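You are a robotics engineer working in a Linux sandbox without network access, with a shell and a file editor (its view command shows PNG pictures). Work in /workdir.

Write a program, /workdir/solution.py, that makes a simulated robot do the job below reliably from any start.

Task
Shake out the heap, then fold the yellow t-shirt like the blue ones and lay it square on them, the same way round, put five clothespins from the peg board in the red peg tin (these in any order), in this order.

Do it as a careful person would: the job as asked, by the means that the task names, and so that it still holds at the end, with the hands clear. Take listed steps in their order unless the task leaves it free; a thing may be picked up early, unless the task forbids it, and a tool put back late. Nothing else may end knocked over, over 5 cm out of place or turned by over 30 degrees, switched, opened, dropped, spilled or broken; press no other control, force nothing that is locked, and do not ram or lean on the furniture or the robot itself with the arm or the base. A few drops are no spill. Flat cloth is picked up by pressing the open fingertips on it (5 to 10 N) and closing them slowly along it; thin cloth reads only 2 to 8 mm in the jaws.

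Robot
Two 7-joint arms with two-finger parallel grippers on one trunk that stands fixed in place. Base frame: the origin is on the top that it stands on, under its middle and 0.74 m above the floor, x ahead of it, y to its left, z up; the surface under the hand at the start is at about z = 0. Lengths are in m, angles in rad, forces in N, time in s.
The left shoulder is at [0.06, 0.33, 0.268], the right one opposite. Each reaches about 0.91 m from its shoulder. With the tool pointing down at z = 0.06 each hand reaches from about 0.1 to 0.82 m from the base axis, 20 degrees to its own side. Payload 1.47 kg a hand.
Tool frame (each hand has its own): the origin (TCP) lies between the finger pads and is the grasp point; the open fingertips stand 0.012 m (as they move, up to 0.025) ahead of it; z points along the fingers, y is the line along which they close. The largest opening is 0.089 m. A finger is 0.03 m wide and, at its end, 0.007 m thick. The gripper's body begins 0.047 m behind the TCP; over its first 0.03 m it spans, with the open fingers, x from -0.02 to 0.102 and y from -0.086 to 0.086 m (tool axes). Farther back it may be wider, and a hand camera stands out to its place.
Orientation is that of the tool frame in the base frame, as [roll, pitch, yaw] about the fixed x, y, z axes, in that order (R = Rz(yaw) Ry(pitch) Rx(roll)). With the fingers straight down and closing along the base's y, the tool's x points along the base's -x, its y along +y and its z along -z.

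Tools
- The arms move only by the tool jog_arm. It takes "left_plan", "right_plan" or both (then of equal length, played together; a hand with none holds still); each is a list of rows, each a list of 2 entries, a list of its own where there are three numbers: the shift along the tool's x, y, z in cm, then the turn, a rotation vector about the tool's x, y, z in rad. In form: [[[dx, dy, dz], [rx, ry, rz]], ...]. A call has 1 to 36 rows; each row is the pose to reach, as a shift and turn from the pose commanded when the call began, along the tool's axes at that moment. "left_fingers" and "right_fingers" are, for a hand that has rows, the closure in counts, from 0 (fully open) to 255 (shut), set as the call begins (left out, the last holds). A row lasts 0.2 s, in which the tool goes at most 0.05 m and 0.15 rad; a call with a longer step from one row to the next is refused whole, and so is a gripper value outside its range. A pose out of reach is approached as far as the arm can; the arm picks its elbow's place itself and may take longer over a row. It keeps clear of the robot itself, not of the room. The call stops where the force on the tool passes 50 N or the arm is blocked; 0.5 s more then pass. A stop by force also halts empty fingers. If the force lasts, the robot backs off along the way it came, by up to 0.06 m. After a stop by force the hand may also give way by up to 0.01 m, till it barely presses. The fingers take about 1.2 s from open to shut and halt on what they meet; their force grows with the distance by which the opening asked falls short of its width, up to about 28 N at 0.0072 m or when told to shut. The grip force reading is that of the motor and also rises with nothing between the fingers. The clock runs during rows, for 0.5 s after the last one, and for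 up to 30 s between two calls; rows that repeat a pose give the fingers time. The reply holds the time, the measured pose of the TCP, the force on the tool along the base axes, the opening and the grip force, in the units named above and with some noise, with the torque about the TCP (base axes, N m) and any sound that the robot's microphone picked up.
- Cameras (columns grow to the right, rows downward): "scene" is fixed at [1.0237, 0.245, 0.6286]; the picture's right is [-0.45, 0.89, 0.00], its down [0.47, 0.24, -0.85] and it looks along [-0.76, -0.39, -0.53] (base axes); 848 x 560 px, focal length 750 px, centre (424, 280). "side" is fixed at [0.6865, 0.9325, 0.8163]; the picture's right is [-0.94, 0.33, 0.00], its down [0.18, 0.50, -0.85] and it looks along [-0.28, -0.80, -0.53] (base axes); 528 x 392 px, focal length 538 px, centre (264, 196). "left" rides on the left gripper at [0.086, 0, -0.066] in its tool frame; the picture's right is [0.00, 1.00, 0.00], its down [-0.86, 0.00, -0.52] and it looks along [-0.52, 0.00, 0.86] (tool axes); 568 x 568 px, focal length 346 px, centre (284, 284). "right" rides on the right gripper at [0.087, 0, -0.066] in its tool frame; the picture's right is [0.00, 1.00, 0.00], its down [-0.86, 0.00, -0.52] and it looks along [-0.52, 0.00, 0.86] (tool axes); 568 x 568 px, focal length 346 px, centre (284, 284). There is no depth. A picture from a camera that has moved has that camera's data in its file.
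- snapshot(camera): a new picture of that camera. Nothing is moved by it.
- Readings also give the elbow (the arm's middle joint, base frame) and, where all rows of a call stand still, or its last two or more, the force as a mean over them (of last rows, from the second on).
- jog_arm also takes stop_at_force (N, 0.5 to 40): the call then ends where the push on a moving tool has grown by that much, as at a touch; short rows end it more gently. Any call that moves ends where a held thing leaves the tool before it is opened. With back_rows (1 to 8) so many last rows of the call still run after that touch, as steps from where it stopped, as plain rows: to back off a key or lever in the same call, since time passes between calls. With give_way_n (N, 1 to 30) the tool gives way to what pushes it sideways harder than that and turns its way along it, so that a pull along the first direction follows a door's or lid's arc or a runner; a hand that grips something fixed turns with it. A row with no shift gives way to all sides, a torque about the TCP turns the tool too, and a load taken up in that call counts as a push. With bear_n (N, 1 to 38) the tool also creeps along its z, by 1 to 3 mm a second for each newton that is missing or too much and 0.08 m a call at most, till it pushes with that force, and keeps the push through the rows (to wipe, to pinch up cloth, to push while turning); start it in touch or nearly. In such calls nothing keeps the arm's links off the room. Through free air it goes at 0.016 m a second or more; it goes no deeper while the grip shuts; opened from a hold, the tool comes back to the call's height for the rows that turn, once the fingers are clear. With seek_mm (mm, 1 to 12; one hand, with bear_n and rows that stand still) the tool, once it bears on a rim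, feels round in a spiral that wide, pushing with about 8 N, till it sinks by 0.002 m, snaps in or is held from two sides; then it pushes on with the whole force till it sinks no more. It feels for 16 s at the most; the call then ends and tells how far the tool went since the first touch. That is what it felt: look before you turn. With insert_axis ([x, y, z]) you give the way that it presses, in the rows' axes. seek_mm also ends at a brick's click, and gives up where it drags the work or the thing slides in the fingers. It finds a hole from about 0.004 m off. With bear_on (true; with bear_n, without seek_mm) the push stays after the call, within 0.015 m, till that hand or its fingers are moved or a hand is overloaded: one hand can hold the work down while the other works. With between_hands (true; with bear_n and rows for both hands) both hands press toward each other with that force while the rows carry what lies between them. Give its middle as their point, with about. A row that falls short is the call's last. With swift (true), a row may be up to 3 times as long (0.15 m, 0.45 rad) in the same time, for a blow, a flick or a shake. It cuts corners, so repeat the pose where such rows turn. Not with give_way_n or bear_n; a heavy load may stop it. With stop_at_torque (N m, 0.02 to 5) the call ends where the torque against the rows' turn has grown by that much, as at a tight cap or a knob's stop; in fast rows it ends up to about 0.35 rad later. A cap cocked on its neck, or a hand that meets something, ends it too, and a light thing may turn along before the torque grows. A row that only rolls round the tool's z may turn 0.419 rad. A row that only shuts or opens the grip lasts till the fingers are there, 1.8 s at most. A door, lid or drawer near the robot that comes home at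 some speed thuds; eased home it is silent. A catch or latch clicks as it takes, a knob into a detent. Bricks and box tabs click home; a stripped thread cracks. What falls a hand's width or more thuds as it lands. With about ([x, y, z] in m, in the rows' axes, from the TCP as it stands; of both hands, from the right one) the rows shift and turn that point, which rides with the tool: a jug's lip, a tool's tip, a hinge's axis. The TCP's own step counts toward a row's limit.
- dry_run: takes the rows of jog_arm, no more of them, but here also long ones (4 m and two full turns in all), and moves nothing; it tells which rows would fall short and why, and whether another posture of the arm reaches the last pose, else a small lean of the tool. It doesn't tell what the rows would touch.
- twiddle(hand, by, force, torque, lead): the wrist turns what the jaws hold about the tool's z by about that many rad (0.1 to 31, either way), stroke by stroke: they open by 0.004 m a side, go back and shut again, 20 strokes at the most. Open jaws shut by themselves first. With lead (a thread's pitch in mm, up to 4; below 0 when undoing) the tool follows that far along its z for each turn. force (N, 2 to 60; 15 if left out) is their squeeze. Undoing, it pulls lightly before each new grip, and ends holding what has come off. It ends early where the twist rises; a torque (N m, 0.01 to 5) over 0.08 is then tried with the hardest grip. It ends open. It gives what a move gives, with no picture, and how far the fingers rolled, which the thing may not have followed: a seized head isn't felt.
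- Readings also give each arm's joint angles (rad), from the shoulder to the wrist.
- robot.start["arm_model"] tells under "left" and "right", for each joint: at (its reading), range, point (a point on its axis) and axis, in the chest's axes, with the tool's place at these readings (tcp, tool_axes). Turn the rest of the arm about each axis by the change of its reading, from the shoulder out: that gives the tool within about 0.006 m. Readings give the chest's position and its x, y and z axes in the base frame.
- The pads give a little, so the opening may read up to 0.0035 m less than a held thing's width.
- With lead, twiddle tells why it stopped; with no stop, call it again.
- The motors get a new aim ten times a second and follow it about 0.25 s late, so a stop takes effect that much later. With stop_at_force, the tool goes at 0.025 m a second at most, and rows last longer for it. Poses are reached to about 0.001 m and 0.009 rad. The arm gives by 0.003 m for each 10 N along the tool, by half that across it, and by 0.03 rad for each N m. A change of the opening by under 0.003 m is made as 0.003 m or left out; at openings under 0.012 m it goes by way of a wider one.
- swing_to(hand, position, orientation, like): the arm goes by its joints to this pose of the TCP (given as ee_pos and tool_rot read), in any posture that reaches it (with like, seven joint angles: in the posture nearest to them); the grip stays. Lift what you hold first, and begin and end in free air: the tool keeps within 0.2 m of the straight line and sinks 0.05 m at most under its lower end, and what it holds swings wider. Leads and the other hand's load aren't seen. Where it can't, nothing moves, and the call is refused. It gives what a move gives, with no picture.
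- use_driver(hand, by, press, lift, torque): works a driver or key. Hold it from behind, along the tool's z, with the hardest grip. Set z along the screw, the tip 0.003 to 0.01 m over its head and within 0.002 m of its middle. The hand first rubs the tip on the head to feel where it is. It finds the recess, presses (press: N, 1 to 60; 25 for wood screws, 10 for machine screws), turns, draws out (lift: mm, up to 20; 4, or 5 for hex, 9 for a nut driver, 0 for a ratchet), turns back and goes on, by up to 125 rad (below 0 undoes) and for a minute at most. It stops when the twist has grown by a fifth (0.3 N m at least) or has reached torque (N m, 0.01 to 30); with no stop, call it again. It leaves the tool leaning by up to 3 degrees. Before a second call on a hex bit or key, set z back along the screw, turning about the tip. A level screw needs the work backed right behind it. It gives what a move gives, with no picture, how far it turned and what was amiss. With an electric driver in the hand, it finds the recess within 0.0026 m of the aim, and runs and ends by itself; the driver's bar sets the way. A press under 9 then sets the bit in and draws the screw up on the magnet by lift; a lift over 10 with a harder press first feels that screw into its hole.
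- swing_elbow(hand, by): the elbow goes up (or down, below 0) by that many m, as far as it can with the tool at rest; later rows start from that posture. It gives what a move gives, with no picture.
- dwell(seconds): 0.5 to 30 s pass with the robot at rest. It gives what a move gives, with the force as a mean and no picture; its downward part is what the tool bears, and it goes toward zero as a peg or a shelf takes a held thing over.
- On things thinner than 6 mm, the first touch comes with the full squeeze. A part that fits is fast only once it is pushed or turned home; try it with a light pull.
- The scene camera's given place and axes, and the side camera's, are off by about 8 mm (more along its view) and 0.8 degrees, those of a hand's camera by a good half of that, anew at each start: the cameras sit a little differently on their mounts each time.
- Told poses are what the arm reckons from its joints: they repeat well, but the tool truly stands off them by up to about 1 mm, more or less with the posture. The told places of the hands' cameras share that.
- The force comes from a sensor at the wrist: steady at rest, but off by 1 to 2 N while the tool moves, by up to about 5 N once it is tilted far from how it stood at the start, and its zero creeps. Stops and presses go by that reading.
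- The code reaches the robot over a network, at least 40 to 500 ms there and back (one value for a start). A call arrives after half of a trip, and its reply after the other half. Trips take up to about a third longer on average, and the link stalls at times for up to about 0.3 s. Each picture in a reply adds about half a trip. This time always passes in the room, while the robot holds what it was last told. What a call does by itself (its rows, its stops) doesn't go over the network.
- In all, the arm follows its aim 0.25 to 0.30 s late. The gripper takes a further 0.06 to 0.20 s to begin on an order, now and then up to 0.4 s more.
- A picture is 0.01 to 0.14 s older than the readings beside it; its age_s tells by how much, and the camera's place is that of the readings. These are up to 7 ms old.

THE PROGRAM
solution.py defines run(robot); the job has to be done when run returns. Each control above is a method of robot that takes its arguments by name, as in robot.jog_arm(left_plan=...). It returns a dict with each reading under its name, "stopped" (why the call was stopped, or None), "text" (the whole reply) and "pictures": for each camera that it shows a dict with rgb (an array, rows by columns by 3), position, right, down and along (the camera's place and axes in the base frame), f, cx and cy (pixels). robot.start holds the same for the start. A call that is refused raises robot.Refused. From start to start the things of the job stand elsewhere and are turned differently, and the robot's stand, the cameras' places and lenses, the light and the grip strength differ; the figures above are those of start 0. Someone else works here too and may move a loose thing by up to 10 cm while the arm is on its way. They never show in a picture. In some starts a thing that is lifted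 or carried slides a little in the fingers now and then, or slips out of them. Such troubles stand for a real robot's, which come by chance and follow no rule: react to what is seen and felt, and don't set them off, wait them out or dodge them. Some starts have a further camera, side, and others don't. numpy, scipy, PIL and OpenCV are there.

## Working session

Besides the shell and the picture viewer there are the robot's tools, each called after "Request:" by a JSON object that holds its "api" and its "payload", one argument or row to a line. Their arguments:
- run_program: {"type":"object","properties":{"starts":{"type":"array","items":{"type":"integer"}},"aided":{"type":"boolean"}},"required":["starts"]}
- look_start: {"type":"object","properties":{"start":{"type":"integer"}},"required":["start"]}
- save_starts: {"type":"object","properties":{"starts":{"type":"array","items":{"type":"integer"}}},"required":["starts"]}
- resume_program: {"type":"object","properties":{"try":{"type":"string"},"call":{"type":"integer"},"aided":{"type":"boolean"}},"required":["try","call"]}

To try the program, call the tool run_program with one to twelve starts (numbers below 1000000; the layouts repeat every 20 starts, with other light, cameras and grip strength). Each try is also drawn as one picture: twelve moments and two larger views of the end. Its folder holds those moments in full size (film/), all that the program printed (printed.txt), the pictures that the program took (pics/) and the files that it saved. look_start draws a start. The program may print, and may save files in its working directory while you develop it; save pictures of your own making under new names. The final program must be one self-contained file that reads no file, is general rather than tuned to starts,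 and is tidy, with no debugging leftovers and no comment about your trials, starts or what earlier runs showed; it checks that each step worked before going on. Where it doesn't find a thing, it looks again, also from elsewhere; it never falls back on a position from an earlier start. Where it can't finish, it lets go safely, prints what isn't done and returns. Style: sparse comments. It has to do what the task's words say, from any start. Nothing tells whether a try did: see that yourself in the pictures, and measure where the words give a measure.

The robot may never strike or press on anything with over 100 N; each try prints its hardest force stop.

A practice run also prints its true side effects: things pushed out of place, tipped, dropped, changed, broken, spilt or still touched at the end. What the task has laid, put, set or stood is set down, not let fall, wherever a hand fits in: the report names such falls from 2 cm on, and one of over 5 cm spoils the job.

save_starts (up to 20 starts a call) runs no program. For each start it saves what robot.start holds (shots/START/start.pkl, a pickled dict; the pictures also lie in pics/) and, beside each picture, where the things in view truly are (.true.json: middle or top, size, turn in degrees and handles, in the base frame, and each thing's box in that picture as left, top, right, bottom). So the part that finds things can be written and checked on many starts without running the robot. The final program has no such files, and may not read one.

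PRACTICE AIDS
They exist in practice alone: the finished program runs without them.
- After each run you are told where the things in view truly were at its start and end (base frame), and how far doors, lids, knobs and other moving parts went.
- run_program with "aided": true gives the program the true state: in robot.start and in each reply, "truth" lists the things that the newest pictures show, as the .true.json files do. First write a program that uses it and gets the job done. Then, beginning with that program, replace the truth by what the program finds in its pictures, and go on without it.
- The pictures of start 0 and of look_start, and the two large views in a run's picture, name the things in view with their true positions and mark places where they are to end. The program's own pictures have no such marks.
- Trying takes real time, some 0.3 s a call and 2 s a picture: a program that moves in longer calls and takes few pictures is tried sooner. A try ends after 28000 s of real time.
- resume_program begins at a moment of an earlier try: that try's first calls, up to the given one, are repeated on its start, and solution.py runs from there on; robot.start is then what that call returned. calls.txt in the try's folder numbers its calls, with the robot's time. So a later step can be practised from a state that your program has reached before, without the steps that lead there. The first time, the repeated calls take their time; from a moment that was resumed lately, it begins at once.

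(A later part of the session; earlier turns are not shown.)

```bash
cd /workdir/dev; cat e6.py e7.py e8.py
```

```text
def tip(o):
    return 0.025 - 0.013 * (o / 0.089) ** 2

def counts(w):
    return int(255 * (1 - w / 0.0888))

def wrist_gap(b, h, p, R):
    S = b.arm[h].pts[0]
    w = np.asarray(p) - 0.247 * R[:, 2] - S
    side = w - (w @ R[:, 2]) * R[:, 2]
    return np.linalg.norm(w - 0.076 * unit(side)), np.linalg.norm(w[:2])

def reach(b, h, p, yaw, square=False):
    az = b.azimuth(h, p)
    for k in range(27):
        for s in (1, -1):
            R = down(yaw, s * 0.05 * k, yaw if square else az)
            d, r = wrist_gap(b, h, p, R)
            if 0.185 < d < 0.625 and r > 0.16:
                return R
    return down(yaw)

def best_yaw(b, h, xy, axis):
    az = b.azimuth(h, [*xy, 0])
    cands = [az + wrap(heading(axis) + s * np.pi / 2 - az) for s in (1, -1)]
    return min(cands, key=lambda y: abs(y - az))

def at(xy, z, R, w=0.0):
    """TCP pose with the fingertips at xy, z."""
    return np.r_[xy, z + 0.015 * abs(R[2, 0])] - tip(w) * R[:, 2], R

def pinch(b, targets, width=0.035, z=0.011, press=7):
    """targets: hand -> (xy, R, shift while closing)"""
    b.go({h: [up(b, h, 0.1), at(xy, z + 0.06, R, width)] for h, (xy, R, s) in targets.items()}, fast=True, fingers={h: counts(width) for h in targets})
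    b.go({h: [at(xy, z, R, width)] for h, (xy, R, s) in targets.items()}, step=0.035)
    b.play({h: [b.cmd[h]] * 3 for h in targets}, bear_n=press)
    b.play({h: [(b.cmd[h][0] + np.r_[s, 0] * t, b.cmd[h][1]) for t in (0.4, 0.8, 1, 1)] for h, (xy, R, s) in targets.items()}, {h: 255 for h in targets}, bear_n=press)

PARK = ([0.3, -0.22, 0.3], down(0.3))
LOOK = ([0.35, 0.17, 0.5], down(0, 0.546))

def up(b, h, z):
    p, R = b.cmd[h]
    return np.r_[p[:2], max(z, p[2])], R

def look(b, pose=LOOK):
    b.go({'left': [up(b, 'left', 0.12), pose], 'right': [up(b, 'right', 0.12), PARK]}, fast=True, step=0.12, fingers={'left': 0})
    pic = b.snap('left')
    c = Cloth(pic); c.pic = pic
    log('TEE', b.robot.tee())
    return c

class Frame:
    def __init__(s, c):
        f = Fit(c, flat=True)
        s.ev = turn2(f.x[2]) @ [0, 1]
        s.o = f.keys[:2].mean(0)
        for _ in range(3):
            s.eu = np.array([s.ev[1], -s.ev[0]])
            u, v = s.uv(c.edge).T
            mid = np.mean([np.median(u[(v > 0.04) & (v < 0.2) & (k * u > 0.1)]) for k in (1, -1)])
            tips = [c.edge[np.argmax(np.where((k * u > 0.02) & (k * u < 0.08), v, -1))] for k in (1, -1)]
            neck, waist = np.mean(tips, 0), s.xy(mid, 0.12)
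            hem = np.median(v[(abs(u) < 0.12) & (v < 0.1)])
            s.ev = unit(neck - waist)
            s.o = waist + s.ev * (hem - 0.12)
        s.eu = np.array([s.ev[1], -s.ev[0]])
        s.length = (neck - s.o) @ s.ev
    def uv(s, p):
        return (np.asarray(p) - s.o) @ np.array([s.eu, s.ev]).T
    def xy(s, u, v):
        return s.o + u * s.eu + v * s.ev

def fold_over(b, h, edge, land, inset=0.028, width=0.042, zl=0.018, apex=0.45):
    d = unit(land - edge)
    for k in range(3):
        p = edge + (inset - width / 2) * d
        yaw = best_yaw(b, h, p, d)
        pinch(b, {h: (p, reach(b, h, [*p, 0.02], yaw, True), d * width / 2)}, width)
        if b.opening(h) > 0.001: break
        inset += 0.01
    p, q = edge + inset * d, land - inset * d
    L = np.linalg.norm(q - p)
    sq = lambda xy, z: at(xy, z, reach(b, h, [*xy, z + 0.02], yaw, True))
    b.go({h: [sq(p + (q - p) * t, z) for t, z in ((0.05, 0.02), (0.4, apex * L), (0.6, apex * L + 0.005), (1.0, zl))]}, step=0.035)
    b.fingers(h, counts(0.025))
    b.go({h: [sq(q + 0.04 * d, zl), sq(q + 0.05 * d, 0.06)]}, step=0.03)

def leaning(b, h, p, yaw, pitch):
    R0, az = down(yaw, pitch), b.azimuth(h, p)
    for k in range(27):
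        for s in (1, -1):
            R = rot(0.05 * s * k * np.array([np.sin(az), -np.cos(az), 0])) @ R0
            d, r = wrist_gap(b, h, p, R)
            if 0.185 < d < 0.625 and r > 0.16:
                return R
    return R0

def half_fold(b, c, F, inset=0.035, width=0.05):
    u, v = F.uv(c.edge).T
    d = -F.ev
    sides = {k: np.median(u[(k * u > 0.04) & (v > 0.28) & (v < 0.37)]) for k in (-1, 1)}
    hem = np.median(v[(abs(u) < 0.07) & (v < 0.1)])
    top = v.max()
    line = (top + hem) / 2 - 0.008
    log('half', sides, hem, top)
    T, P, Q, Y = {}, {}, {}, {}
    for h, k in (('left', -1), ('right', 1)):
        uu = sides[k] - k * 0.02
        vv = v[abs(u - uu) < 0.004].max()
        Y[h] = heading(k * F.eu)
        P[h], Q[h] = F.xy(uu, vv - inset), F.xy(uu, 2 * line - vv + inset)
        p = P[h] - d * width / 2
        T[h] = (p, reach(b, h, [*p, 0.02], Y[h], True) if 0 else down(Y[h], -0.15), d * width / 2)
    b.go({'left': [([0.5, 0.36, 0.2], down(Y['left']))], 'right': [([0.5, -0.05, 0.2], down(Y['right']))]}, fast=True)
    pinch(b, T, width, z=0.02)
    b.snap('scene')
    L = np.linalg.norm(P['left'] - Q['left'])
    sq = lambda h, xy, z: at(xy, z, leaning(b, h, [*xy, z + 0.02], Y[h], -0.15))
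    b.go({h: [sq(h, P[h] + (Q[h] - P[h]) * t, z) for t, z in ((0.03, 0.025), (0.42, 0.44 * L), (0.55, 0.45 * L))] for h in HANDS}, step=0.035)
    b.snap('scene')
    b.go({h: [sq(h, Q[h], 0.028)] for h in HANDS}, step=0.03)
    b.play({h: [b.cmd[h]] for h in HANDS}, {h: counts(0.03) for h in HANDS})
    b.go({h: [sq(h, Q[h] + 0.035 * d, 0.026), sq(h, Q[h] + 0.04 * d, 0.08)] for h in HANDS}, step=0.03)
    b.go({'left': [([0.3, 0.3, 0.25], down(0.8))], 'right': [([0.3, -0.05, 0.25], down(-0.5))]}, fast=True)

def rect(mask):
    (cx, cy), (w, l), a = cv2.minAreaRect(outline(mask).astype(np.float32))
    ev = np.array([np.cos(np.radians(a)), np.sin(np.radians(a))])
    if l > w: ev = np.array([-ev[1], ev[0]])
    return np.array([cx, cy]), ev, min(w, l), max(w, l)

def over(xy, z=0.47):
    R = down(0, 0.546)
    return np.r_[xy, z] - R @ [0.086, 0, -0.066], R

def find_pile(b):
    xy = np.array([0.5, 0.47])
    for _ in range(2):
        b.go({'left': [over(xy)]}, fast=True, step=0.12, fingers={'left': 0})
        rgb, ok = plan_view(b.snap('left'), 0.038)
        rg, gb = chroma(rgb)
        m = biggest(opened(ok & (rg + gb < -0.25), 2))
        m = biggest(opened(grown(m, 6) & (rg + gb < 0.05), 2))
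        xy, ev, w, l = rect(m)
        log('pile', xy, ev, w, l)
    return xy, ev * -np.sign(ev[0]), w, l

def carry(b, h, p, d, to, dto, z0, z1, L):
    """Fold edge at p with the packet along d; laid with the fold edge at to and the packet along dto."""
    width, inset = 0.05, 0.03
    c = p + (inset - width / 2) * d
    yaw = best_yaw(b, h, c, d)
    yaw2 = yaw + wrap(heading(dto) - heading(d))
    pinch(b, {h: (c, reach(b, h, [*c, 0.02], yaw, True), d * width / 2)}, width, z=z0 + 0.025)
    sq = lambda xy, z, y: at(xy, z, reach(b, h, [*xy, z + 0.02], y, True))
    L -= inset
    p = p + inset * d
    b.go({h: [sq(p + d * L * (1 - np.cos(t)), z0 + 0.01 + L * np.sin(t), yaw) for t in (0.5, 1.0, 1.5)] + [sq(p + d * L, 0.1 + L, yaw)]}, step=0.04)
    b.snap('side'); b.snap('scene')
    q = to + inset * dto
    b.go({h: [sq(q + dto * (L + 0.015), 0.1 + L, yaw2)]}, step=0.04, hold=2)
    b.snap('side')
    b.go({h: [sq(q + dto * (L + 0.015) * (1 - np.cos(t)), z1 + 0.012 + L * np.sin(t) * (0.85 + 0.1 * t / 1.57), yaw2) for t in (1.57, 1.2, 0.8, 0.4, 0.0)]}, step=0.03)
    b.snap('side')
    b.fingers(h, counts(0.04))
    b.go({h: [sq(q - 0.04 * dto, z1 + 0.03, yaw2), sq(q - 0.05 * dto, z1 + 0.08, yaw2)]}, step=0.03)

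def run(robot):
    robot = Log(robot)
    b = Bot(robot)
    h = 'left'
    c = look(b); F = Frame(c)
    log('frame', F.o, F.ev, F.length)
    W = 0.088
    for k in (-1, 1):
        u, v = F.uv(c.edge).T
        i = np.argmax(np.where(abs(v - 0.025) < 0.004, k * u, -1))
        fold_over(b, h, c.edge[i], F.xy(2 * k * W - u[i], v[i]))
        c = look(b)
        u, v = F.uv(c.edge).T
        i = np.argmax(np.where(v > 0.2, k * u + 0.3 * v, -1))
        fold_over(b, h, c.edge[i], F.xy(2 * k * W - u[i], v[i]), zl=0.024)
        c = look(b)
    half_fold(b, c, F)
    c = look(b)
    b.snap('scene')
def tip(o):
    return 0.025 - 0.013 * (o / 0.089) ** 2

def counts(w):
    return int(255 * (1 - w / 0.0888))

def wrist_gap(b, h, p, R):
    S = b.arm[h].pts[0]
    w = np.asarray(p) - 0.247 * R[:, 2] - S
    side = w - (w @ R[:, 2]) * R[:, 2]
    return np.linalg.norm(w - 0.076 * unit(side)), np.linalg.norm(w[:2])

def reach(b, h, p, yaw, square=False):
    az = b.azimuth(h, p)
    for k in range(27):
        for s in (1, -1):
            R = down(yaw, s * 0.05 * k, yaw if square else az)
            d, r = wrist_gap(b, h, p, R)
            if 0.185 < d < 0.625 and r > 0.16:
                return R
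    return down(yaw)

def best_yaw(b, h, xy, axis):
    az = b.azimuth(h, [*xy, 0])
    cands = [az + wrap(heading(axis) + s * np.pi / 2 - az) for s in (1, -1)]
    return min(cands, key=lambda y: abs(y - az))

def at(xy, z, R, w=0.0):
    """TCP pose with the fingertips at xy, z."""
    return np.r_[xy, z + 0.015 * abs(R[2, 0])] - tip(w) * R[:, 2], R

def pinch(b, targets, width=0.035, z=0.011, press=7):
    """targets: hand -> (xy, R, shift while closing)"""
    b.go({h: [up(b, h, 0.1), at(xy, z + 0.06, R, width)] for h, (xy, R, s) in targets.items()}, fast=True, fingers={h: counts(width) for h in targets})
    b.go({h: [at(xy, z, R, width)] for h, (xy, R, s) in targets.items()}, step=0.035)
    b.play({h: [b.cmd[h]] * 3 for h in targets}, bear_n=press)
    b.play({h: [(b.cmd[h][0] + np.r_[s, 0] * t, b.cmd[h][1]) for t in (0.4, 0.8, 1, 1)] for h, (xy, R, s) in targets.items()}, {h: 255 for h in targets}, bear_n=press)

PARK = ([0.3, -0.22, 0.3], down(0.3))
LOOK = ([0.35, 0.17, 0.5], down(0, 0.546))

def up(b, h, z):
    p, R = b.cmd[h]
    return np.r_[p[:2], max(z, p[2])], R

def look(b, pose=LOOK):
    b.go({'left': [up(b, 'left', 0.12), pose], 'right': [up(b, 'right', 0.12), PARK]}, fast=True, step=0.12, fingers={'left': 0})
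    pic = b.snap('left')
    c = Cloth(pic); c.pic = pic
    log('TEE', b.robot.tee())
    return c

class Frame:
    def __init__(s, c):
        f = Fit(c, flat=True)
        s.ev = turn2(f.x[2]) @ [0, 1]
        s.o = f.keys[:2].mean(0)
        for _ in range(3):
            s.eu = np.array([s.ev[1], -s.ev[0]])
            u, v = s.uv(c.edge).T
            mid = np.mean([np.median(u[(v > 0.04) & (v < 0.2) & (k * u > 0.1)]) for k in (1, -1)])
            tips = [c.edge[np.argmax(np.where((k * u > 0.02) & (k * u < 0.08), v, -1))] for k in (1, -1)]
            neck, waist = np.mean(tips, 0), s.xy(mid, 0.12)
            hem = np.median(v[(abs(u) < 0.12) & (v < 0.1)])
            s.ev = unit(neck - waist)
            s.o = waist + s.ev * (hem - 0.12)
        s.eu = np.array([s.ev[1], -s.ev[0]])
        s.length = (neck - s.o) @ s.ev
    def uv(s, p):
        return (np.asarray(p) - s.o) @ np.array([s.eu, s.ev]).T
    def xy(s, u, v):
        return s.o + u * s.eu + v * s.ev

def fold_over(b, h, edge, land, inset=0.028, width=0.042, zl=0.018, apex=0.45):
    d = unit(land - edge)
    for k in range(3):
        p = edge + (inset - width / 2) * d
        yaw = best_yaw(b, h, p, d)
        pinch(b, {h: (p, reach(b, h, [*p, 0.02], yaw, True), d * width / 2)}, width)
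        if b.opening(h) > 0.001: break
        inset += 0.01
    p, q = edge + inset * d, land - inset * d
    L = np.linalg.norm(q - p)
    sq = lambda xy, z: at(xy, z, reach(b, h, [*xy, z + 0.02], yaw, True))
    b.go({h: [sq(p + (q - p) * t, z) for t, z in ((0.05, 0.02), (0.4, apex * L), (0.6, apex * L + 0.005), (1.0, zl))]}, step=0.035)
    b.fingers(h, counts(0.025))
    b.go({h: [sq(q + 0.04 * d, zl), sq(q + 0.05 * d, 0.06)]}, step=0.03)

def leaning(b, h, p, yaw, pitch):
    R0, az = down(yaw, pitch), b.azimuth(h, p)
    for k in range(27):
        for s in (1, -1):
            R = rot(0.05 * s * k * np.array([np.sin(az), -np.cos(az), 0])) @ R0
            d, r = wrist_gap(b, h, p, R)
            if 0.185 < d < 0.625 and r > 0.16:
                return R
    return R0

def half_fold(b, c, F, inset=0.035, width=0.05):
    u, v = F.uv(c.edge).T
    d = -F.ev
    sides = {k: np.median(u[(k * u > 0.04) & (v > 0.28) & (v < 0.37)]) for k in (-1, 1)}
    hem = np.median(v[(abs(u) < 0.07) & (v < 0.1)])
    top = v.max()
    line = (top + hem) / 2 - 0.008
    log('half', sides, hem, top)
    T, P, Q, Y = {}, {}, {}, {}
    for h, k in (('left', -1), ('right', 1)):
        uu = sides[k] - k * 0.02
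        vv = v[abs(u - uu) < 0.004].max()
        Y[h] = heading(k * F.eu)
        P[h], Q[h] = F.xy(uu, vv - inset), F.xy(uu, 2 * line - vv + inset)
        p = P[h] - d * width / 2
        T[h] = (p, reach(b, h, [*p, 0.02], Y[h], True) if 0 else down(Y[h], -0.15), d * width / 2)
    b.go({'left': [([0.5, 0.36, 0.2], down(Y['left']))], 'right': [([0.5, -0.05, 0.2], down(Y['right']))]}, fast=True)
    pinch(b, T, width, z=0.02)
    b.snap('scene')
    L = np.linalg.norm(P['left'] - Q['left'])
    sq = lambda h, xy, z: at(xy, z, leaning(b, h, [*xy, z + 0.02], Y[h], -0.15))
    b.go({h: [sq(h, P[h] + (Q[h] - P[h]) * t, z) for t, z in ((0.03, 0.025), (0.42, 0.44 * L), (0.55, 0.45 * L))] for h in HANDS}, step=0.035)
    b.snap('scene')
    b.go({h: [sq(h, Q[h], 0.028)] for h in HANDS}, step=0.03)
    b.play({h: [b.cmd[h]] for h in HANDS}, {h: counts(0.03) for h in HANDS})
    b.go({h: [sq(h, Q[h] + 0.035 * d, 0.026), sq(h, Q[h] + 0.04 * d, 0.08)] for h in HANDS}, step=0.03)
    b.go({'left': [([0.3, 0.3, 0.25], down(0.8))], 'right': [([0.3, -0.05, 0.25], down(-0.5))]}, fast=True)

def rect(mask):
    (cx, cy), (w, l), a = cv2.minAreaRect(outline(mask).astype(np.float32))
    ev = np.array([np.cos(np.radians(a)), np.sin(np.radians(a))])
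    if l > w: ev = np.array([-ev[1], ev[0]])
    return np.array([cx, cy]), ev, min(w, l), max(w, l)

def over(xy, z=0.47):
    R = down(0, 0.546)
    return np.r_[xy, z] - R @ [0.086, 0, -0.066], R

def find_pile(b):
    xy = np.array([0.5, 0.47])
    for _ in range(2):
        b.go({'left': [over(xy)]}, fast=True, step=0.12, fingers={'left': 0})
        rgb, ok = plan_view(b.snap('left'), 0.038)
        rg, gb = chroma(rgb)
        m = biggest(opened(ok & (rg + gb < -0.25), 2))
        m = biggest(opened(grown(m, 6) & (rg + gb < 0.05), 2))
        xy, ev, w, l = rect(m)
        log('pile', xy, ev, w, l)
    return xy, ev * -np.sign(ev[0]), w, l

def carry(b, h, p, d, to, dto, z0, z1, L):
    """Fold edge at p with the packet along d; laid with the fold edge at to and the packet along dto."""
    width, inset = 0.05, 0.03
    c = p + (inset - width / 2) * d
    yaw = best_yaw(b, h, c, d)
    yaw2 = yaw + wrap(heading(dto) - heading(d))
    pinch(b, {h: (c, reach(b, h, [*c, 0.02], yaw, True), d * width / 2)}, width, z=z0 + 0.025)
    sq = lambda xy, z, y: at(xy, z, reach(b, h, [*xy, z + 0.02], y, True))
    L -= inset
    p = p + inset * d
    b.go({h: [sq(p + d * L * (1 - np.cos(t)), z0 + 0.01 + L * np.sin(t), yaw) for t in (0.5, 1.0, 1.5)] + [sq(p + d * L, 0.1 + L, yaw)]}, step=0.04)
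    b.snap('side'); b.snap('scene')
    q = to + inset * dto
    b.go({h: [sq(q + dto * (L + 0.015), 0.1 + L, yaw2)]}, step=0.04, hold=2)
    b.snap('side')
    b.go({h: [sq(q + dto * (L + 0.015) * (1 - np.cos(t)), z1 + 0.012 + L * np.sin(t) * (0.85 + 0.1 * t / 1.57), yaw2) for t in (1.57, 1.2, 0.8, 0.4, 0.0)]}, step=0.03)
    b.snap('side')
    b.fingers(h, counts(0.04))
    b.go({h: [sq(q - 0.04 * dto, z1 + 0.03, yaw2), sq(q - 0.05 * dto, z1 + 0.08, yaw2)]}, step=0.03)


def packet(b, pose=None):
    c = look(b, pose or over([0.33, 0.28]))
    c = Cloth(c.pic, 0.015)
    cc, cv, w, l = rect(c.mask)
    if abs(cv[0]) < 0.7: cv, w, l = np.array([cv[1], -cv[0]]), l, w
    cv = cv * -np.sign(cv[0])
    log('packet', cc, cv, w, l)
    return c, cc, cv, w, l

def slide(b, h, p, yaw, q, yaw2, press=5):
    sq = lambda xy, z, y: at(xy, z, down(y), 0.089)
    b.go({h: [sq(p, 0.1, yaw)]}, fast=True, fingers={h: 0})
    b.go({h: [sq(p, 0.035, yaw)]})
    b.play({h: [b.cmd[h]] * 8}, bear_n=press)
    z = b.cmd[h][0][2]
    b.go({h: [(np.r_[q, z], down(yaw2))]}, step=0.015, bear_n=press)

def tow(b, h, corner, d, to, dto, via):
    width, inset = 0.06, 0.045
    c = corner + (inset - width / 2) * d
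    yaw = best_yaw(b, h, c, d)
    yaw2 = yaw + wrap(heading(dto) - heading(d))
    pinch(b, {h: (c, reach(b, h, [*c, 0.02], yaw, True), d * width / 2)}, width, z=0.02)
    sq = lambda xy, z, y: at(xy, z, reach(b, h, [*xy, z + 0.02], y, True))
    q = to + inset * dto
    b.go({h: [sq(corner + (inset - 0.01) * d, 0.03, yaw), sq(via + 0.035 * dto, 0.075, yaw2), sq((via + q) / 2, 0.07, yaw2)]}, step=0.025)
    b.snap('scene'); b.snap(h)
    b.go({h: [sq(q, 0.056, yaw2)]}, step=0.025)
    b.fingers(h, counts(0.04))
    b.go({h: [sq(q - 0.04 * dto, 0.065, yaw2), sq(q - 0.05 * dto, 0.12, yaw2)]}, step=0.03)

def run(robot):
    robot = Log(robot)
    b = Bot(robot)
    h = 'left'
    pc, pv, pw, pl = np.array([0.582, 0.523]), np.array([-0.944, 0.329]), 0.185, 0.217
    pn = np.array([pv[1], -pv[0]])
    diag = unit(-pv * pl + pn * pw)
    via = pc + pv * pl / 2 - pn * pw / 2
    c, cc, cv, w, l = packet(b)
    slide(b, h, cc - 0.025 * cv, heading(-cv), via - 0.175 * diag - 0.025 * pv, heading(-pv))
    c, cc, cv, w, l = packet(b)
    cn = np.array([cv[1], -cv[0]])
    d = -unit(-cv * l + cn * w)
    corner = c.edge[np.argmin(c.edge @ d)]
    tow(b, h, corner, d, pc + diag * 0.135, -diag, via)
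    packet(b, over(pc))
def tip(o):
    return 0.025 - 0.013 * (o / 0.089) ** 2

def counts(w):
    return int(255 * (1 - w / 0.0888))

def wrist_gap(b, h, p, R):
    S = b.arm[h].pts[0]
    w = np.asarray(p) - 0.247 * R[:, 2] - S
    side = w - (w @ R[:, 2]) * R[:, 2]
    return np.linalg.norm(w - 0.076 * unit(side)), np.linalg.norm(w[:2])

def reach(b, h, p, yaw, square=False):
    az = b.azimuth(h, p)
    for k in range(27):
        for s in (1, -1):
            R = down(yaw, s * 0.05 * k, yaw if square else az)
            d, r = wrist_gap(b, h, p, R)
            if 0.185 < d < 0.625 and r > 0.16:
                return R
    return down(yaw)

def best_yaw(b, h, xy, axis):
    az = b.azimuth(h, [*xy, 0])
    cands = [az + wrap(heading(axis) + s * np.pi / 2 - az) for s in (1, -1)]
    return min(cands, key=lambda y: abs(y - az))

def at(xy, z, R, w=0.0):
    """TCP pose with the fingertips at xy, z."""
    return np.r_[xy, z + 0.015 * abs(R[2, 0])] - tip(w) * R[:, 2], R

def pinch(b, targets, width=0.035, z=0.011, press=7):
    """targets: hand -> (xy, R, shift while closing)"""
    b.go({h: [up(b, h, 0.1), at(xy, z + 0.06, R, width)] for h, (xy, R, s) in targets.items()}, fast=True, fingers={h: counts(width) for h in targets})
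    b.go({h: [at(xy, z, R, width)] for h, (xy, R, s) in targets.items()}, step=0.035)
    b.play({h: [b.cmd[h]] * 3 for h in targets}, bear_n=press)
    b.play({h: [(b.cmd[h][0] + np.r_[s, 0] * t, b.cmd[h][1]) for t in (0.4, 0.8, 1, 1)] for h, (xy, R, s) in targets.items()}, {h: 255 for h in targets}, bear_n=press)

PARK = ([0.3, -0.22, 0.3], down(0.3))
LOOK = ([0.35, 0.17, 0.5], down(0, 0.546))

def up(b, h, z):
    p, R = b.cmd[h]
    return np.r_[p[:2], max(z, p[2])], R

def look(b, pose=LOOK):
    b.go({'left': [up(b, 'left', 0.12), pose], 'right': [up(b, 'right', 0.12), PARK]}, fast=True, step=0.12, fingers={'left': 0})
    pic = b.snap('left')
    c = Cloth(pic); c.pic = pic
    log('TEE', b.robot.tee())
    return c

class Frame:
    def __init__(s, c):
        f = Fit(c, flat=True)
        s.ev = turn2(f.x[2]) @ [0, 1]
        s.o = f.keys[:2].mean(0)
        for _ in range(3):
            s.eu = np.array([s.ev[1], -s.ev[0]])
            u, v = s.uv(c.edge).T
            mid = np.mean([np.median(u[(v > 0.04) & (v < 0.2) & (k * u > 0.1)]) for k in (1, -1)])
            tips = [c.edge[np.argmax(np.where((k * u > 0.02) & (k * u < 0.08), v, -1))] for k in (1, -1)]
            neck, waist = np.mean(tips, 0), s.xy(mid, 0.12)
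            hem = np.median(v[(abs(u) < 0.12) & (v < 0.1)])
            s.ev = unit(neck - waist)
            s.o = waist + s.ev * (hem - 0.12)
        s.eu = np.array([s.ev[1], -s.ev[0]])
        s.length = (neck - s.o) @ s.ev
    def uv(s, p):
        return (np.asarray(p) - s.o) @ np.array([s.eu, s.ev]).T
    def xy(s, u, v):
        return s.o + u * s.eu + v * s.ev

def fold_over(b, h, edge, land, inset=0.028, width=0.042, zl=0.018, apex=0.45):
    d = unit(land - edge)
    for k in range(3):
        p = edge + (inset - width / 2) * d
        yaw = best_yaw(b, h, p, d)
        pinch(b, {h: (p, reach(b, h, [*p, 0.02], yaw, True), d * width / 2)}, width)
        if b.opening(h) > 0.001: break
        inset += 0.01
    p, q = edge + inset * d, land - inset * d
    L = np.linalg.norm(q - p)
    sq = lambda xy, z: at(xy, z, reach(b, h, [*xy, z + 0.02], yaw, True))
    b.go({h: [sq(p + (q - p) * t, z) for t, z in ((0.05, 0.02), (0.4, apex * L), (0.6, apex * L + 0.005), (1.0, zl))]}, step=0.035)
    b.fingers(h, counts(0.025))
    b.go({h: [sq(q + 0.04 * d, zl), sq(q + 0.05 * d, 0.06)]}, step=0.03)

def leaning(b, h, p, yaw, pitch):
    R0, az = down(yaw, pitch), b.azimuth(h, p)
    for k in range(27):
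        for s in (1, -1):
            R = rot(0.05 * s * k * np.array([np.sin(az), -np.cos(az), 0])) @ R0
            d, r = wrist_gap(b, h, p, R)
            if 0.185 < d < 0.625 and r > 0.16:
                return R
    return R0

def half_fold(b, c, F, inset=0.035, width=0.05):
    u, v = F.uv(c.edge).T
    d = -F.ev
    sides = {k: np.median(u[(k * u > 0.04) & (v > 0.28) & (v < 0.37)]) for k in (-1, 1)}
    hem = np.median(v[(abs(u) < 0.07) & (v < 0.1)])
    top = v.max()
    line = (top + hem) / 2 - 0.008
    log('half', sides, hem, top)
    T, P, Q, Y = {}, {}, {}, {}
    for h, k in (('left', -1), ('right', 1)):
        uu = sides[k] - k * 0.02
        vv = v[abs(u - uu) < 0.004].max()
        Y[h] = heading(k * F.eu)
        P[h], Q[h] = F.xy(uu, vv - inset), F.xy(uu, 2 * line - vv + inset)
        p = P[h] - d * width / 2
        T[h] = (p, reach(b, h, [*p, 0.02], Y[h], True) if 0 else down(Y[h], -0.15), d * width / 2)
    b.go({'left': [([0.5, 0.36, 0.2], down(Y['left']))], 'right': [([0.5, -0.05, 0.2], down(Y['right']))]}, fast=True)
    pinch(b, T, width, z=0.02)
    b.snap('scene')
    L = np.linalg.norm(P['left'] - Q['left'])
    sq = lambda h, xy, z: at(xy, z, leaning(b, h, [*xy, z + 0.02], Y[h], -0.15))
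    b.go({h: [sq(h, P[h] + (Q[h] - P[h]) * t, z) for t, z in ((0.03, 0.025), (0.42, 0.44 * L), (0.55, 0.45 * L))] for h in HANDS}, step=0.035)
    b.snap('scene')
    b.go({h: [sq(h, Q[h], 0.028)] for h in HANDS}, step=0.03)
    b.play({h: [b.cmd[h]] for h in HANDS}, {h: counts(0.03) for h in HANDS})
    b.go({h: [sq(h, Q[h] + 0.035 * d, 0.026), sq(h, Q[h] + 0.04 * d, 0.08)] for h in HANDS}, step=0.03)
    b.go({'left': [([0.3, 0.3, 0.25], down(0.8))], 'right': [([0.3, -0.05, 0.25], down(-0.5))]}, fast=True)

def rect(mask):
    (cx, cy), (w, l), a = cv2.minAreaRect(outline(mask).astype(np.float32))
    ev = np.array([np.cos(np.radians(a)), np.sin(np.radians(a))])
    if l > w: ev = np.array([-ev[1], ev[0]])
    return np.array([cx, cy]), ev, min(w, l), max(w, l)

def over(xy, z=0.47):
    R = down(0, 0.546)
    return np.r_[xy, z] - R @ [0.086, 0, -0.066], R

def find_pile(b):
    xy = np.array([0.5, 0.47])
    for _ in range(2):
        b.go({'left': [over(xy)]}, fast=True, step=0.12, fingers={'left': 0})
        rgb, ok = plan_view(b.snap('left'), 0.038)
        rg, gb = chroma(rgb)
        m = biggest(opened(ok & (rg + gb < -0.25), 2))
        m = biggest(opened(grown(m, 6) & (rg + gb < 0.05), 2))
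        xy, ev, w, l = rect(m)
        log('pile', xy, ev, w, l)
    return xy, ev * -np.sign(ev[0]), w, l

def carry(b, h, p, d, to, dto, z0, z1, L):
    """Fold edge at p with the packet along d; laid with the fold edge at to and the packet along dto."""
    width, inset = 0.05, 0.03
    c = p + (inset - width / 2) * d
    yaw = best_yaw(b, h, c, d)
    yaw2 = yaw + wrap(heading(dto) - heading(d))
    pinch(b, {h: (c, reach(b, h, [*c, 0.02], yaw, True), d * width / 2)}, width, z=z0 + 0.025)
    sq = lambda xy, z, y: at(xy, z, reach(b, h, [*xy, z + 0.02], y, True))
    L -= inset
    p = p + inset * d
    b.go({h: [sq(p + d * L * (1 - np.cos(t)), z0 + 0.01 + L * np.sin(t), yaw) for t in (0.5, 1.0, 1.5)] + [sq(p + d * L, 0.1 + L, yaw)]}, step=0.04)
    b.snap('side'); b.snap('scene')
    q = to + inset * dto
    b.go({h: [sq(q + dto * (L + 0.015), 0.1 + L, yaw2)]}, step=0.04, hold=2)
    b.snap('side')
    b.go({h: [sq(q + dto * (L + 0.015) * (1 - np.cos(t)), z1 + 0.012 + L * np.sin(t) * (0.85 + 0.1 * t / 1.57), yaw2) for t in (1.57, 1.2, 0.8, 0.4, 0.0)]}, step=0.03)
    b.snap('side')
    b.fingers(h, counts(0.04))
    b.go({h: [sq(q - 0.04 * dto, z1 + 0.03, yaw2), sq(q - 0.05 * dto, z1 + 0.08, yaw2)]}, step=0.03)


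def packet(b, pose=None):
    c = look(b, pose or over([0.33, 0.28]))
    c = Cloth(c.pic, 0.015)
    cc, cv, w, l = rect(c.mask)
    if abs(cv[0]) < 0.7: cv, w, l = np.array([cv[1], -cv[0]]), l, w
    cv = cv * -np.sign(cv[0])
    log('packet', cc, cv, w, l)
    return c, cc, cv, w, l

def slide(b, h, p, yaw, q, yaw2, press=5):
    sq = lambda xy, z, y: at(xy, z, down(y), 0.089)
    b.go({h: [sq(p, 0.1, yaw)]}, fast=True, fingers={h: 0})
    b.go({h: [sq(p, 0.035, yaw)]})
    b.play({h: [b.cmd[h]] * 8}, bear_n=press)
    z = b.cmd[h][0][2]
    b.go({h: [(np.r_[q, z], down(yaw2))]}, step=0.015, bear_n=press)

def tow(b, h, corner, d, to, dto, via):
    width, inset = 0.06, 0.045
    c = corner + (inset - width / 2) * d
    yaw = best_yaw(b, h, c, d)
    yaw2 = yaw + wrap(heading(dto) - heading(d))
    pinch(b, {h: (c, reach(b, h, [*c, 0.02], yaw, True), d * width / 2)}, width, z=0.02)
    sq = lambda xy, z, y: at(xy, z, reach(b, h, [*xy, z + 0.02], y, True))
    q = to + inset * dto
    b.go({h: [sq(corner + (inset - 0.01) * d, 0.03, yaw), sq(via + 0.035 * dto, 0.075, yaw2), sq((via + q) / 2, 0.07, yaw2)]}, step=0.025)
    b.snap('scene'); b.snap(h)
    b.go({h: [sq(q, 0.056, yaw2)]}, step=0.025)
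    b.fingers(h, counts(0.04))
    b.go({h: [sq(q - 0.04 * dto, 0.065, yaw2), sq(q - 0.05 * dto, 0.12, yaw2)]}, step=0.03)


def nudge(b, p, yaw, q, yaw2, press):
    h = 'left'
    sq = lambda xy, z, y: at(xy, z, down(y), 0.089)
    b.go({h: [sq(p, 0.12, yaw)]}, fast=True, fingers={h: 0})
    b.go({h: [sq(p, 0.06, yaw)]})
    for _ in range(4):
        b.play({h: [b.cmd[h]] * 4}, bear_n=press)
        if b.force(h)[2] > 0.7 * press: break
    z = b.cmd[h][0][2]
    b.go({h: [(np.r_[q, z], down(yaw2))]}, step=0.008, bear_n=press, hold=1)
    packet(b, over([0.58, 0.52]))
    log('PILE', [(t['centre'], t.get('yaw'), t.get('turn')) if 0 else t for t in b.robot.truth if 'blue' in t['name']])

def run(robot):
    robot = Log(robot)
    b = Bot(robot)
    a = np.radians(-19)
    p = np.array([0.575, 0.49])
    nudge(b, p, a, p + [0.01, 0.028], a, 2.5)
    p = p + [0.01, 0.028]
    nudge(b, p, a, p, a - 0.15, 2.5)
    nudge(b, p, a, p + [-0.02, 0.0], a + 0.15, 5)
    b.go({'left': [([0.3, 0.52, 0.14], down(0.0, 1.2))]}, fast=True)
    b.snap('left')
```

Request:
{"api": "resume_program", "payload": {
  "try": "011_start19",
  "call": 120,
  "aided": true
}}

```text
start 19: the program ran to its end; ended at 233 s after 27 calls; force stops 0; side effects: peg tin was pushed out of place; picture: runs/014_start19/film.png
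truly, at the start (base frame, m): yellow t-shirt middle [0.531, 0.143, 0.032], its own corners (two of the hem, then the upper outer ends) [[0.535, 0.064, 0.001], [0.527, 0.136, 0.001], [0.629, 0.192, 0.001], [0.454, 0.088, 0.001]], the middle of its top edge [0.554, 0.227, 0.006], 20% lying open; clothespin middle [0.652, -0.236, 0.016], turned 5.0 degrees; peg tin top [0.334, -0.109, 0.004], turned 117.0 degrees; clothespin middle [0.656, -0.33, 0.016], turned 0.0 degrees; clothespin middle [0.644, -0.142, 0.016], turned -172.0 degrees; clothespin middle [0.655, -0.188, 0.016], turned -179.0 degrees; clothespin middle [0.659, -0.282, 0.016], turned -174.0 degrees; washing tub middle [0.356, -0.317, 0.035], turned -2.0 degrees; red peg tin middle [0.334, -0.109, 0.025], turned 117.0 degrees; peg board middle [0.654, -0.236, 0.004], turned -176.0 degrees
truly, at the end (base frame, m): yellow t-shirt middle [0.579, 0.49, 0.051], its own corners (two of the hem, then the upper outer ends) [[0.482, 0.525, 0.056], [0.484, 0.494, 0.047], [0.612, 0.47, 0.052], [0.6, 0.485, 0.056]], the middle of its top edge [0.498, 0.538, 0.064], 30% lying open; clothespin middle [0.652, -0.236, 0.016], turned 5.0 degrees; peg tin top [0.376, -0.099, 0.004], turned 164.0 degrees; clothespin middle [0.656, -0.33, 0.016], turned 0.0 degrees; clothespin middle [0.644, -0.142, 0.016], turned -172.0 degrees; clothespin middle [0.655, -0.188, 0.016], turned -179.0 degrees; clothespin middle [0.659, -0.282, 0.016], turned -174.0 degrees; folded blue t-shirt middle [0.58, 0.518, 0.031], turned 71.0 degrees; washing tub middle [0.356, -0.317, 0.035], turned -2.0 degrees; folded blue t-shirt middle [0.585, 0.524, 0.01], turned 69.0 degrees; red peg tin middle [0.376, -0.099, 0.025], turned 164.0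 degrees
```

```bash
cd /workdir/dev; cat e3.py; cat s1.py layouts.py show.py view.py fake.py
```

```text
def tip(o):
    return 0.025 - 0.013 * (o / 0.089) ** 2

def wrist_gap(b, h, p, R):
    S = b.arm[h].pts[0]
    w = np.asarray(p) - 0.247 * R[:, 2] - S
    side = w - (w @ R[:, 2]) * R[:, 2]
    return np.linalg.norm(w - 0.076 * unit(side)), np.linalg.norm(w[:2])

def reach(b, h, p, yaw, square=False):
    """The least lean that lets the hand reach p in comfort."""
    az = b.azimuth(h, p)
    for k in range(27):
        for s in (1, -1):
            R = down(yaw, s * 0.05 * k, yaw if square else az)
            d, r = wrist_gap(b, h, p, R)
            if 0.17 < d < 0.625 and r > 0.16:
                return R
    return down(yaw)

def spot(b, h, p, yaw):
    return np.array(p, float), reach(b, h, p, yaw)

def best_yaw(b, h, xy, axis, turn=0.0, after=None):
    """Of the two yaws that close the fingers along axis, the one that leaves the wrist more room."""
    az = b.azimuth(h, [*xy, 0])
    cands = [az + wrap(heading(axis) + s * np.pi / 2 - az) for s in (1, -1)]
    return min(cands, key=lambda y: max(abs(y - az), abs(y + turn - (az if after is None else after))))

def pinch(b, targets, width=0.045):
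    counts = int(255 * (1 - width / 0.0888))
    ways, low = {}, {}
    for h, (xy, yaw) in targets.items():
        R = reach(b, h, [*xy, 0.02], yaw, True)
        low[h] = [(np.r_[xy, 0.011] - tip(width) * R[:, 2] + [0, 0, 0.015 * abs(R[2, 0])], R)]
        ways[h] = [(low[h][0][0] + [0, 0, 0.07], R)]
    b.go(ways, fast=True, fingers={h: counts for h in targets})
    b.go(low, step=0.035)
    b.play({h: [b.cmd[h]] * 3 for h in targets}, bear_n=7)
    b.play({h: [b.cmd[h]] * 1 for h in targets}, {h: 255 for h in targets}, bear_n=7)

PARK = ([0.3, -0.22, 0.3], down(0.3))
LOOK = ([0.35, 0.17, 0.5], down(0, 0.546))

def up(b, h, z):
    p, R = b.cmd[h]
    return np.r_[p[:2], max(z, p[2])], R

def look(b):
    b.go({'left': [up(b, 'left', 0.15), LOOK], 'right': [up(b, 'right', 0.15), PARK]}, fast=True, fingers={'left': 0, 'right': 0})
    return Cloth(b.snap('left'))

def lift_one(b, c, p):
    h = 'left'
    d = c.inward(p)
    yaw = best_yaw(b, h, p, d)
    pinch(b, {h: (p + 0.017 * d, yaw)})
    yaw2 = np.pi / 2 * np.sign(yaw - b.azimuth(h, [*p, 0])) + 0.3
    top = spot(b, h, [0.6, 0.22, 0.66], yaw2)
    b.go({h: [up(b, h, 0.2), top]}, fast=True, step=0.07)
    b.play({h: [(top[0] + [0, 0, dz], top[1]) for dz in (-0.11, -0.11, 0, 0, -0.11, -0.11, 0, 0)]}, swift=True)
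    b.go({h: [spot(b, h, [0.73, 0.27, 0.54], yaw2), spot(b, h, [0.16, 0.08, 0.035], yaw2)]}, fast=True, step=0.06)
    b.fingers(h, 100)

def lift_two(b, pl, dl, pr, dr, span, depth, toward=True, probe=True):
    """pl, pr: pinch points; dl, dr: closing axes."""
    turn = wrap(np.pi / 2 - heading(pl - pr))
    yaw = {'left': best_yaw(b, 'left', pl, dl, turn, 0.1), 'right': best_yaw(b, 'right', pr, dr, turn, 0.7)}
    pinch(b, {'left': (pl, yaw['left']), 'right': (pr, yaw['right'])})
    def pair(x, y, z, w, a=np.pi / 2):
        u = 0.5 * w * np.array([np.cos(a), np.sin(a), 0])
        dy = turn + a - np.pi / 2
        return spot(b, 'left', np.array([x, y, z]) + u, yaw['left'] + dy), spot(b, 'right', np.array([x, y, z]) - u, yaw['right'] + dy)
    def go(seq, **kw):
        b.go({'left': [s[0] for s in seq], 'right': [s[1] for s in seq]}, **kw)
    m, w0 = (pl + pr) / 2, min(np.linalg.norm(pl - pr), span)
    a0 = np.pi / 2 - turn
    go([pair(*m, 0.12, w0, a0), pair(*(m + [0.45, 0.17]) / 2, 0.35, w0, a0 + turn / 2), pair(0.45, 0.17, 0.52, span - 0.02)], fast=True, step=0.07, hold=2)
    w = span - 0.02
    F0 = b.force('right')[1] - b.force('left')[1]
    for k in range(10):
        w += 0.015
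        go([pair(0.45, 0.17, 0.52, w)], hold=2)
        F = (b.force('right')[1] - b.force('left')[1]) / 2
        log('stretch', round(w, 3), round(F, 2), F0 / 2)
        if F > 3: break
    w -= 0.008
    hi, lo = pair(0.45, 0.17, 0.52, w), pair(0.45, 0.17, 0.43, w)
    b.play({h: [lo[i], lo[i], hi[i], hi[i]] * 2 for i, h in enumerate(HANDS)}, swift=True)
    b.snap('scene'); b.snap('side')
    if toward:
        go([pair(0.7, 0.18, depth + 0.03, w), pair(0.22, 0.18, 0.035, w, np.pi / 2 - 0.1 * (w > 0.35))], fast=True, step=0.055)
    b.play({h: [b.cmd[h]] for h in HANDS}, {h: 130 for h in HANDS})
    return w

def assign(p, q):
    return (p, q) if (p - q) @ [0.6, 1] > 0 else (q, p)

def run(robot):
    robot = Log(robot)
    b = Bot(robot)
    b.go({'left': [([0.4, 0.16, 0.4], down(0, 0.0))], 'right': [([0.4, -0.25, 0.35], down(0.3, 0.0))]}, fast=True)
    b.swing('right', *PARK)
    c = look(b)
    lift_one(b, c, c.tips()[0])
    for k in range(3):
        c = look(b)
        p, q = c.ends()
        log('length', np.linalg.norm(p - q), c.area)
        if np.linalg.norm(p - q) > 0.42: break
        lift_one(b, c, max(p, q, key=lambda v: v[0]))
    pl, pr = assign(p, q)
    dl, dr = c.inward(pl), c.inward(pr)
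    lift_two(b, pl + 0.017 * dl, dl, pr + 0.017 * dr, dr, np.linalg.norm(p - q) - 0.04, 0.36)
    c = look(b)
    cs = np.array(robot.tee()['own_corners'])[:, :2]
    if np.linalg.norm(cs[0] - cs[1]) < 0.22:
        pl, pr = assign(cs[2], cs[3])
        dl, dr = c.inward(pl), c.inward(pr)
        lift_two(b, pl + 0.017 * dl, dl, pr + 0.017 * dr, dr, 0.40, 0.38)
        c = look(b)
        cs = np.array(robot.tee()['own_corners'])[:, :2]
    pl, pr = assign(cs[0], cs[1])
    u = unit(pl - pr); n = np.array([u[1], -u[0]]); n *= np.sign(n @ (c.centre - pl))
    lift_two(b, pl + 0.015 * n - 0.018 * u, n, pr + 0.015 * n + 0.018 * u, n, 0.23, 0.42)
    c = look(b)
def over(xy, z, yaw=0.0):
    R = down(yaw, 0.546)
    return np.r_[xy, z] - R @ [0.086, 0, -0.066], R

def run(robot):
    robot = Log(robot)
    b = Bot(robot)
    b.go({'left': [([0.4, 0.16, 0.4], down(0, 0.0))], 'right': [([0.4, -0.25, 0.35], down(0.3, 0.0))]}, fast=True)
    b.swing('right', [0.3, -0.22, 0.3], down(0.3))
    b.swing('left', *over([0.4, 0.18], 0.58))
    b.go({'left': [over([0.4, 0.18], 0.58)]}, fast=True); b.snap('left')
    b.go({'left': [over([0.4, 0.18], 0.58, -1.57)]}, fast=True); b.snap('left')
    b.go({'left': [over([0.5, 0.47], 0.45)]}, fast=True); b.snap('left')
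    b.go({'right': [over([0.58, -0.24], 0.36)]}, fast=True); b.snap('right')
    b.go({'right': [over([0.58, -0.24], 0.36, 1.57)]}, fast=True); b.snap('right')
    b.go({'right': [over([0.36, -0.11], 0.36, 0.6)]}, fast=True); b.snap('right')
    import pickle; pickle.dump(robot.truth, open('truth.pkl', 'wb'))
LAY={0:((0.474,0.533,95),(0.247,-0.099,90),(0.551,-0.288,4)),1:((0.536,0.544,111),(0.337,-0.141,96),(0.647,-0.259,5)),2:((0.534,0.5,116),(0.361,-0.105,80),(0.618,-0.163,-17)),3:((0.528,0.544,75),(0.321,-0.098,81),(0.664,-0.202,-6)),4:((0.509,0.449,90),(0.326,-0.129,84),(0.641,-0.215,-8)),5:((0.491,0.522,122),(0.381,-0.093,68),(0.634,-0.209,3)),6:((0.571,0.527,116),(0.349,-0.115,77),(0.64,-0.261,12)),7:((0.591,0.445,88),(0.381,-0.126,79),(0.631,-0.237,-24)),8:((0.549,0.522,117),(0.33,-0.115,73),(0.65,-0.25,-6)),9:((0.504,0.451,112),(0.374,-0.113,89),(0.645,-0.276,13)),10:((0.54,0.45,85),(0.363,-0.094,66),(0.649,-0.224,-21)),11:((0.506,0.513,91),(0.321,-0.113,105),(0.629,-0.158,6)),12:((0.52,0.505,91),(0.348,-0.125,94),(0.626,-0.219,-10)),13:((0.486,0.487,81),(0.327,-0.104,78),(0.658,-0.191,7)),14:((0.574,0.49,116),(0.378,-0.106,114),(0.64,-0.261,-14)),15:((0.5,0.558,114),(0.332,-0.13,85),(0.599,-0.281,-3)),16:((0.537,0.499,72),(0.373,-0.117,109),(0.638,-0.154,15)),17:((0.493,0.473,118),(0.381,-0.132,69),(0.647,-0.267,-15)),18:((0.491,0.555,90),(0.376,-0.098,97),(0.612,-0.287,-13)),19:((0.58,0.518,71),(0.334,-0.109,117),(0.654,-0.236,4))}
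def survey(s): return ('012_start%d' if s in range(1,10) or s==20 else '013_start%d')%s
exec(open('/workdir/dev/view.py').read())
# show.py run [run...]: plan views of the look pictures, raw views of the rest
import sys
rows=[]
for r in sys.argv[1:]:
    ims=[]
    for f in pics(r):
        p=load(f); n=os.path.basename(f)[:-4]
        if p['along'][2]<-0.95 and p['position'][2]>0.3: im=ortho(p,x=(0.12,0.76),y=(-0.08,0.7),res=0.0018)
        else: im=cv2.resize(p['rgb'],None,fx=333/p['rgb'].shape[0],fy=333/p['rgb'].shape[0],interpolation=cv2.INTER_AREA)
        ims.append(label(im,r[4:]+' '+n))
    rows+=[ims[i:i+4] for i in range(0,len(ims),4)]
tile(rows)
import sys, json, glob, os, numpy as np, cv2
exec(open('/workdir/dev/base.py').read())
def load(f):
    p = {k: np.array(v) if isinstance(v, list) else v for k, v in json.load(open(f[:-4] + '.json')).items()}
    p['rgb'] = cv2.imread(f)[..., ::-1].copy(); return p
def pics(run, cam='*'):
    return [f for f in sorted(glob.glob(f'/workdir/runs/{run}/pics/*_{cam}.png')) if not os.path.basename(f).startswith('000')]
def ortho(p, z=0.005, x=(0.05, 0.76), y=(-0.12, 0.48), res=0.0016):
    X, Y = np.meshgrid(np.arange(x[1], x[0], -res), np.arange(y[1], y[0], -res), indexing='ij')
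    uv = project(p, np.dstack([X, Y, X * 0 + z])).astype(np.float32)
    return cv2.remap(p['rgb'], uv[..., 0], uv[..., 1], cv2.INTER_CUBIC)
def tile(rows, out='/workdir/tmp/a.png', maxw=1900):
    H = max(i.shape[0] for r in rows for i in r)
    rows = [np.hstack([np.pad(i, ((0, H - i.shape[0]), (0, 2), (0, 0))) for i in r]) for r in rows]
    W = max(r.shape[1] for r in rows)
    g = np.vstack([np.pad(r, ((0, 2), (0, W - r.shape[1]), (0, 0))) for r in rows])
    s = min(1, maxw / g.shape[1], 1500 / g.shape[0])
    if s < 1: g = cv2.resize(g, None, fx=s, fy=s, interpolation=cv2.INTER_AREA)
    cv2.imwrite(out, g[..., ::-1])
def label(im, t):
    im = np.ascontiguousarray(im).copy(); cv2.putText(im, str(t), (4, 18), 0, 0.6, (0, 0, 0), 3); cv2.putText(im, str(t), (4, 18), 0, 0.6, (255, 255, 255), 1); return im
# kinematic stand-in for the robot, to catch slips in the code before a slow run
import sys, pickle, glob, os
os.chdir('/workdir/tmp')
exec(open('/workdir/solution.py').read())
exec(open('/workdir/dev/view.py').read().replace("exec(open('/workdir/dev/base.py').read())",""))
class Fake:
    class Refused(Exception): pass
    def __init__(s, seq, truth):
        s.start = pickle.load(open('/workdir/shots/12/start.pkl', 'rb')); s.r = dict(s.start); s.seq = seq; s.t = 0
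        s.start['truth'] = s.r['truth'] = truth
        s.arm = {h: Arm(s.start, h) for h in HANDS}
    def set(s, h, p, R, q=None):
        q, miss = s.arm[h].ik(p, R, np.array(s.r[h + '_joint angles']) if q is None else q, rest=np.zeros(7))
        if miss > 0.004: print('  MISS', h, p.round(3), round(miss, 3), q.round(2))
        s.r[h + '_ee_pos'] = p.round(4).tolist(); s.r[h + '_tool_rot'] = Rot.from_matrix(R).as_euler('xyz').tolist(); s.r[h + '_joint angles'] = q.round(2).tolist()
    def jog_arm(s, **kw):
        s.r = dict(s.r)
        for h in HANDS:
            if h + '_plan' not in kw: continue
            p0, R0 = np.array(s.r[h + '_ee_pos']), Rot.from_euler('xyz', s.r[h + '_tool_rot']).as_matrix(); pp, RR = p0, R0
            k = 3 if kw.get('swift') else 1
            assert 1 <= len(kw[h + '_plan']) <= 36
            for d, r in kw[h + '_plan']:
                p, R = p0 + R0 @ np.array(d) / 100, R0 @ rot(r)
                assert np.linalg.norm(p - pp) <= 0.05 * k + 1e-6 and Rot.from_matrix(RR.T @ R).magnitude() <= 0.15 * k + 1e-6, (h, np.linalg.norm(p - pp), Rot.from_matrix(RR.T @ R).magnitude())
                s.set(h, p, R); pp, RR = p, R
            if h + '_fingers' in kw: s.r[h + '_opening'] = max(0.004, 0.0888 * (1 - kw[h + '_fingers'] / 255))
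            n = len(kw[h + '_plan'])
        s.t += 0.2 * n + 0.7; s.r['time_s'] = round(s.t, 1)
        return s.r
    def swing_to(s, hand, position, orientation, like):
        s.r = dict(s.r); s.set(hand, np.array(position), Rot.from_euler('xyz', orientation).as_matrix(), np.array(like)); return s.r
    def dwell(s, seconds): return s.r
    def snapshot(s, camera):
        return {'text': 'taken', 'pictures': {camera: load(s.seq.pop(0) if len(s.seq) > 1 else s.seq[0]) if camera in HANDS else None}}
```

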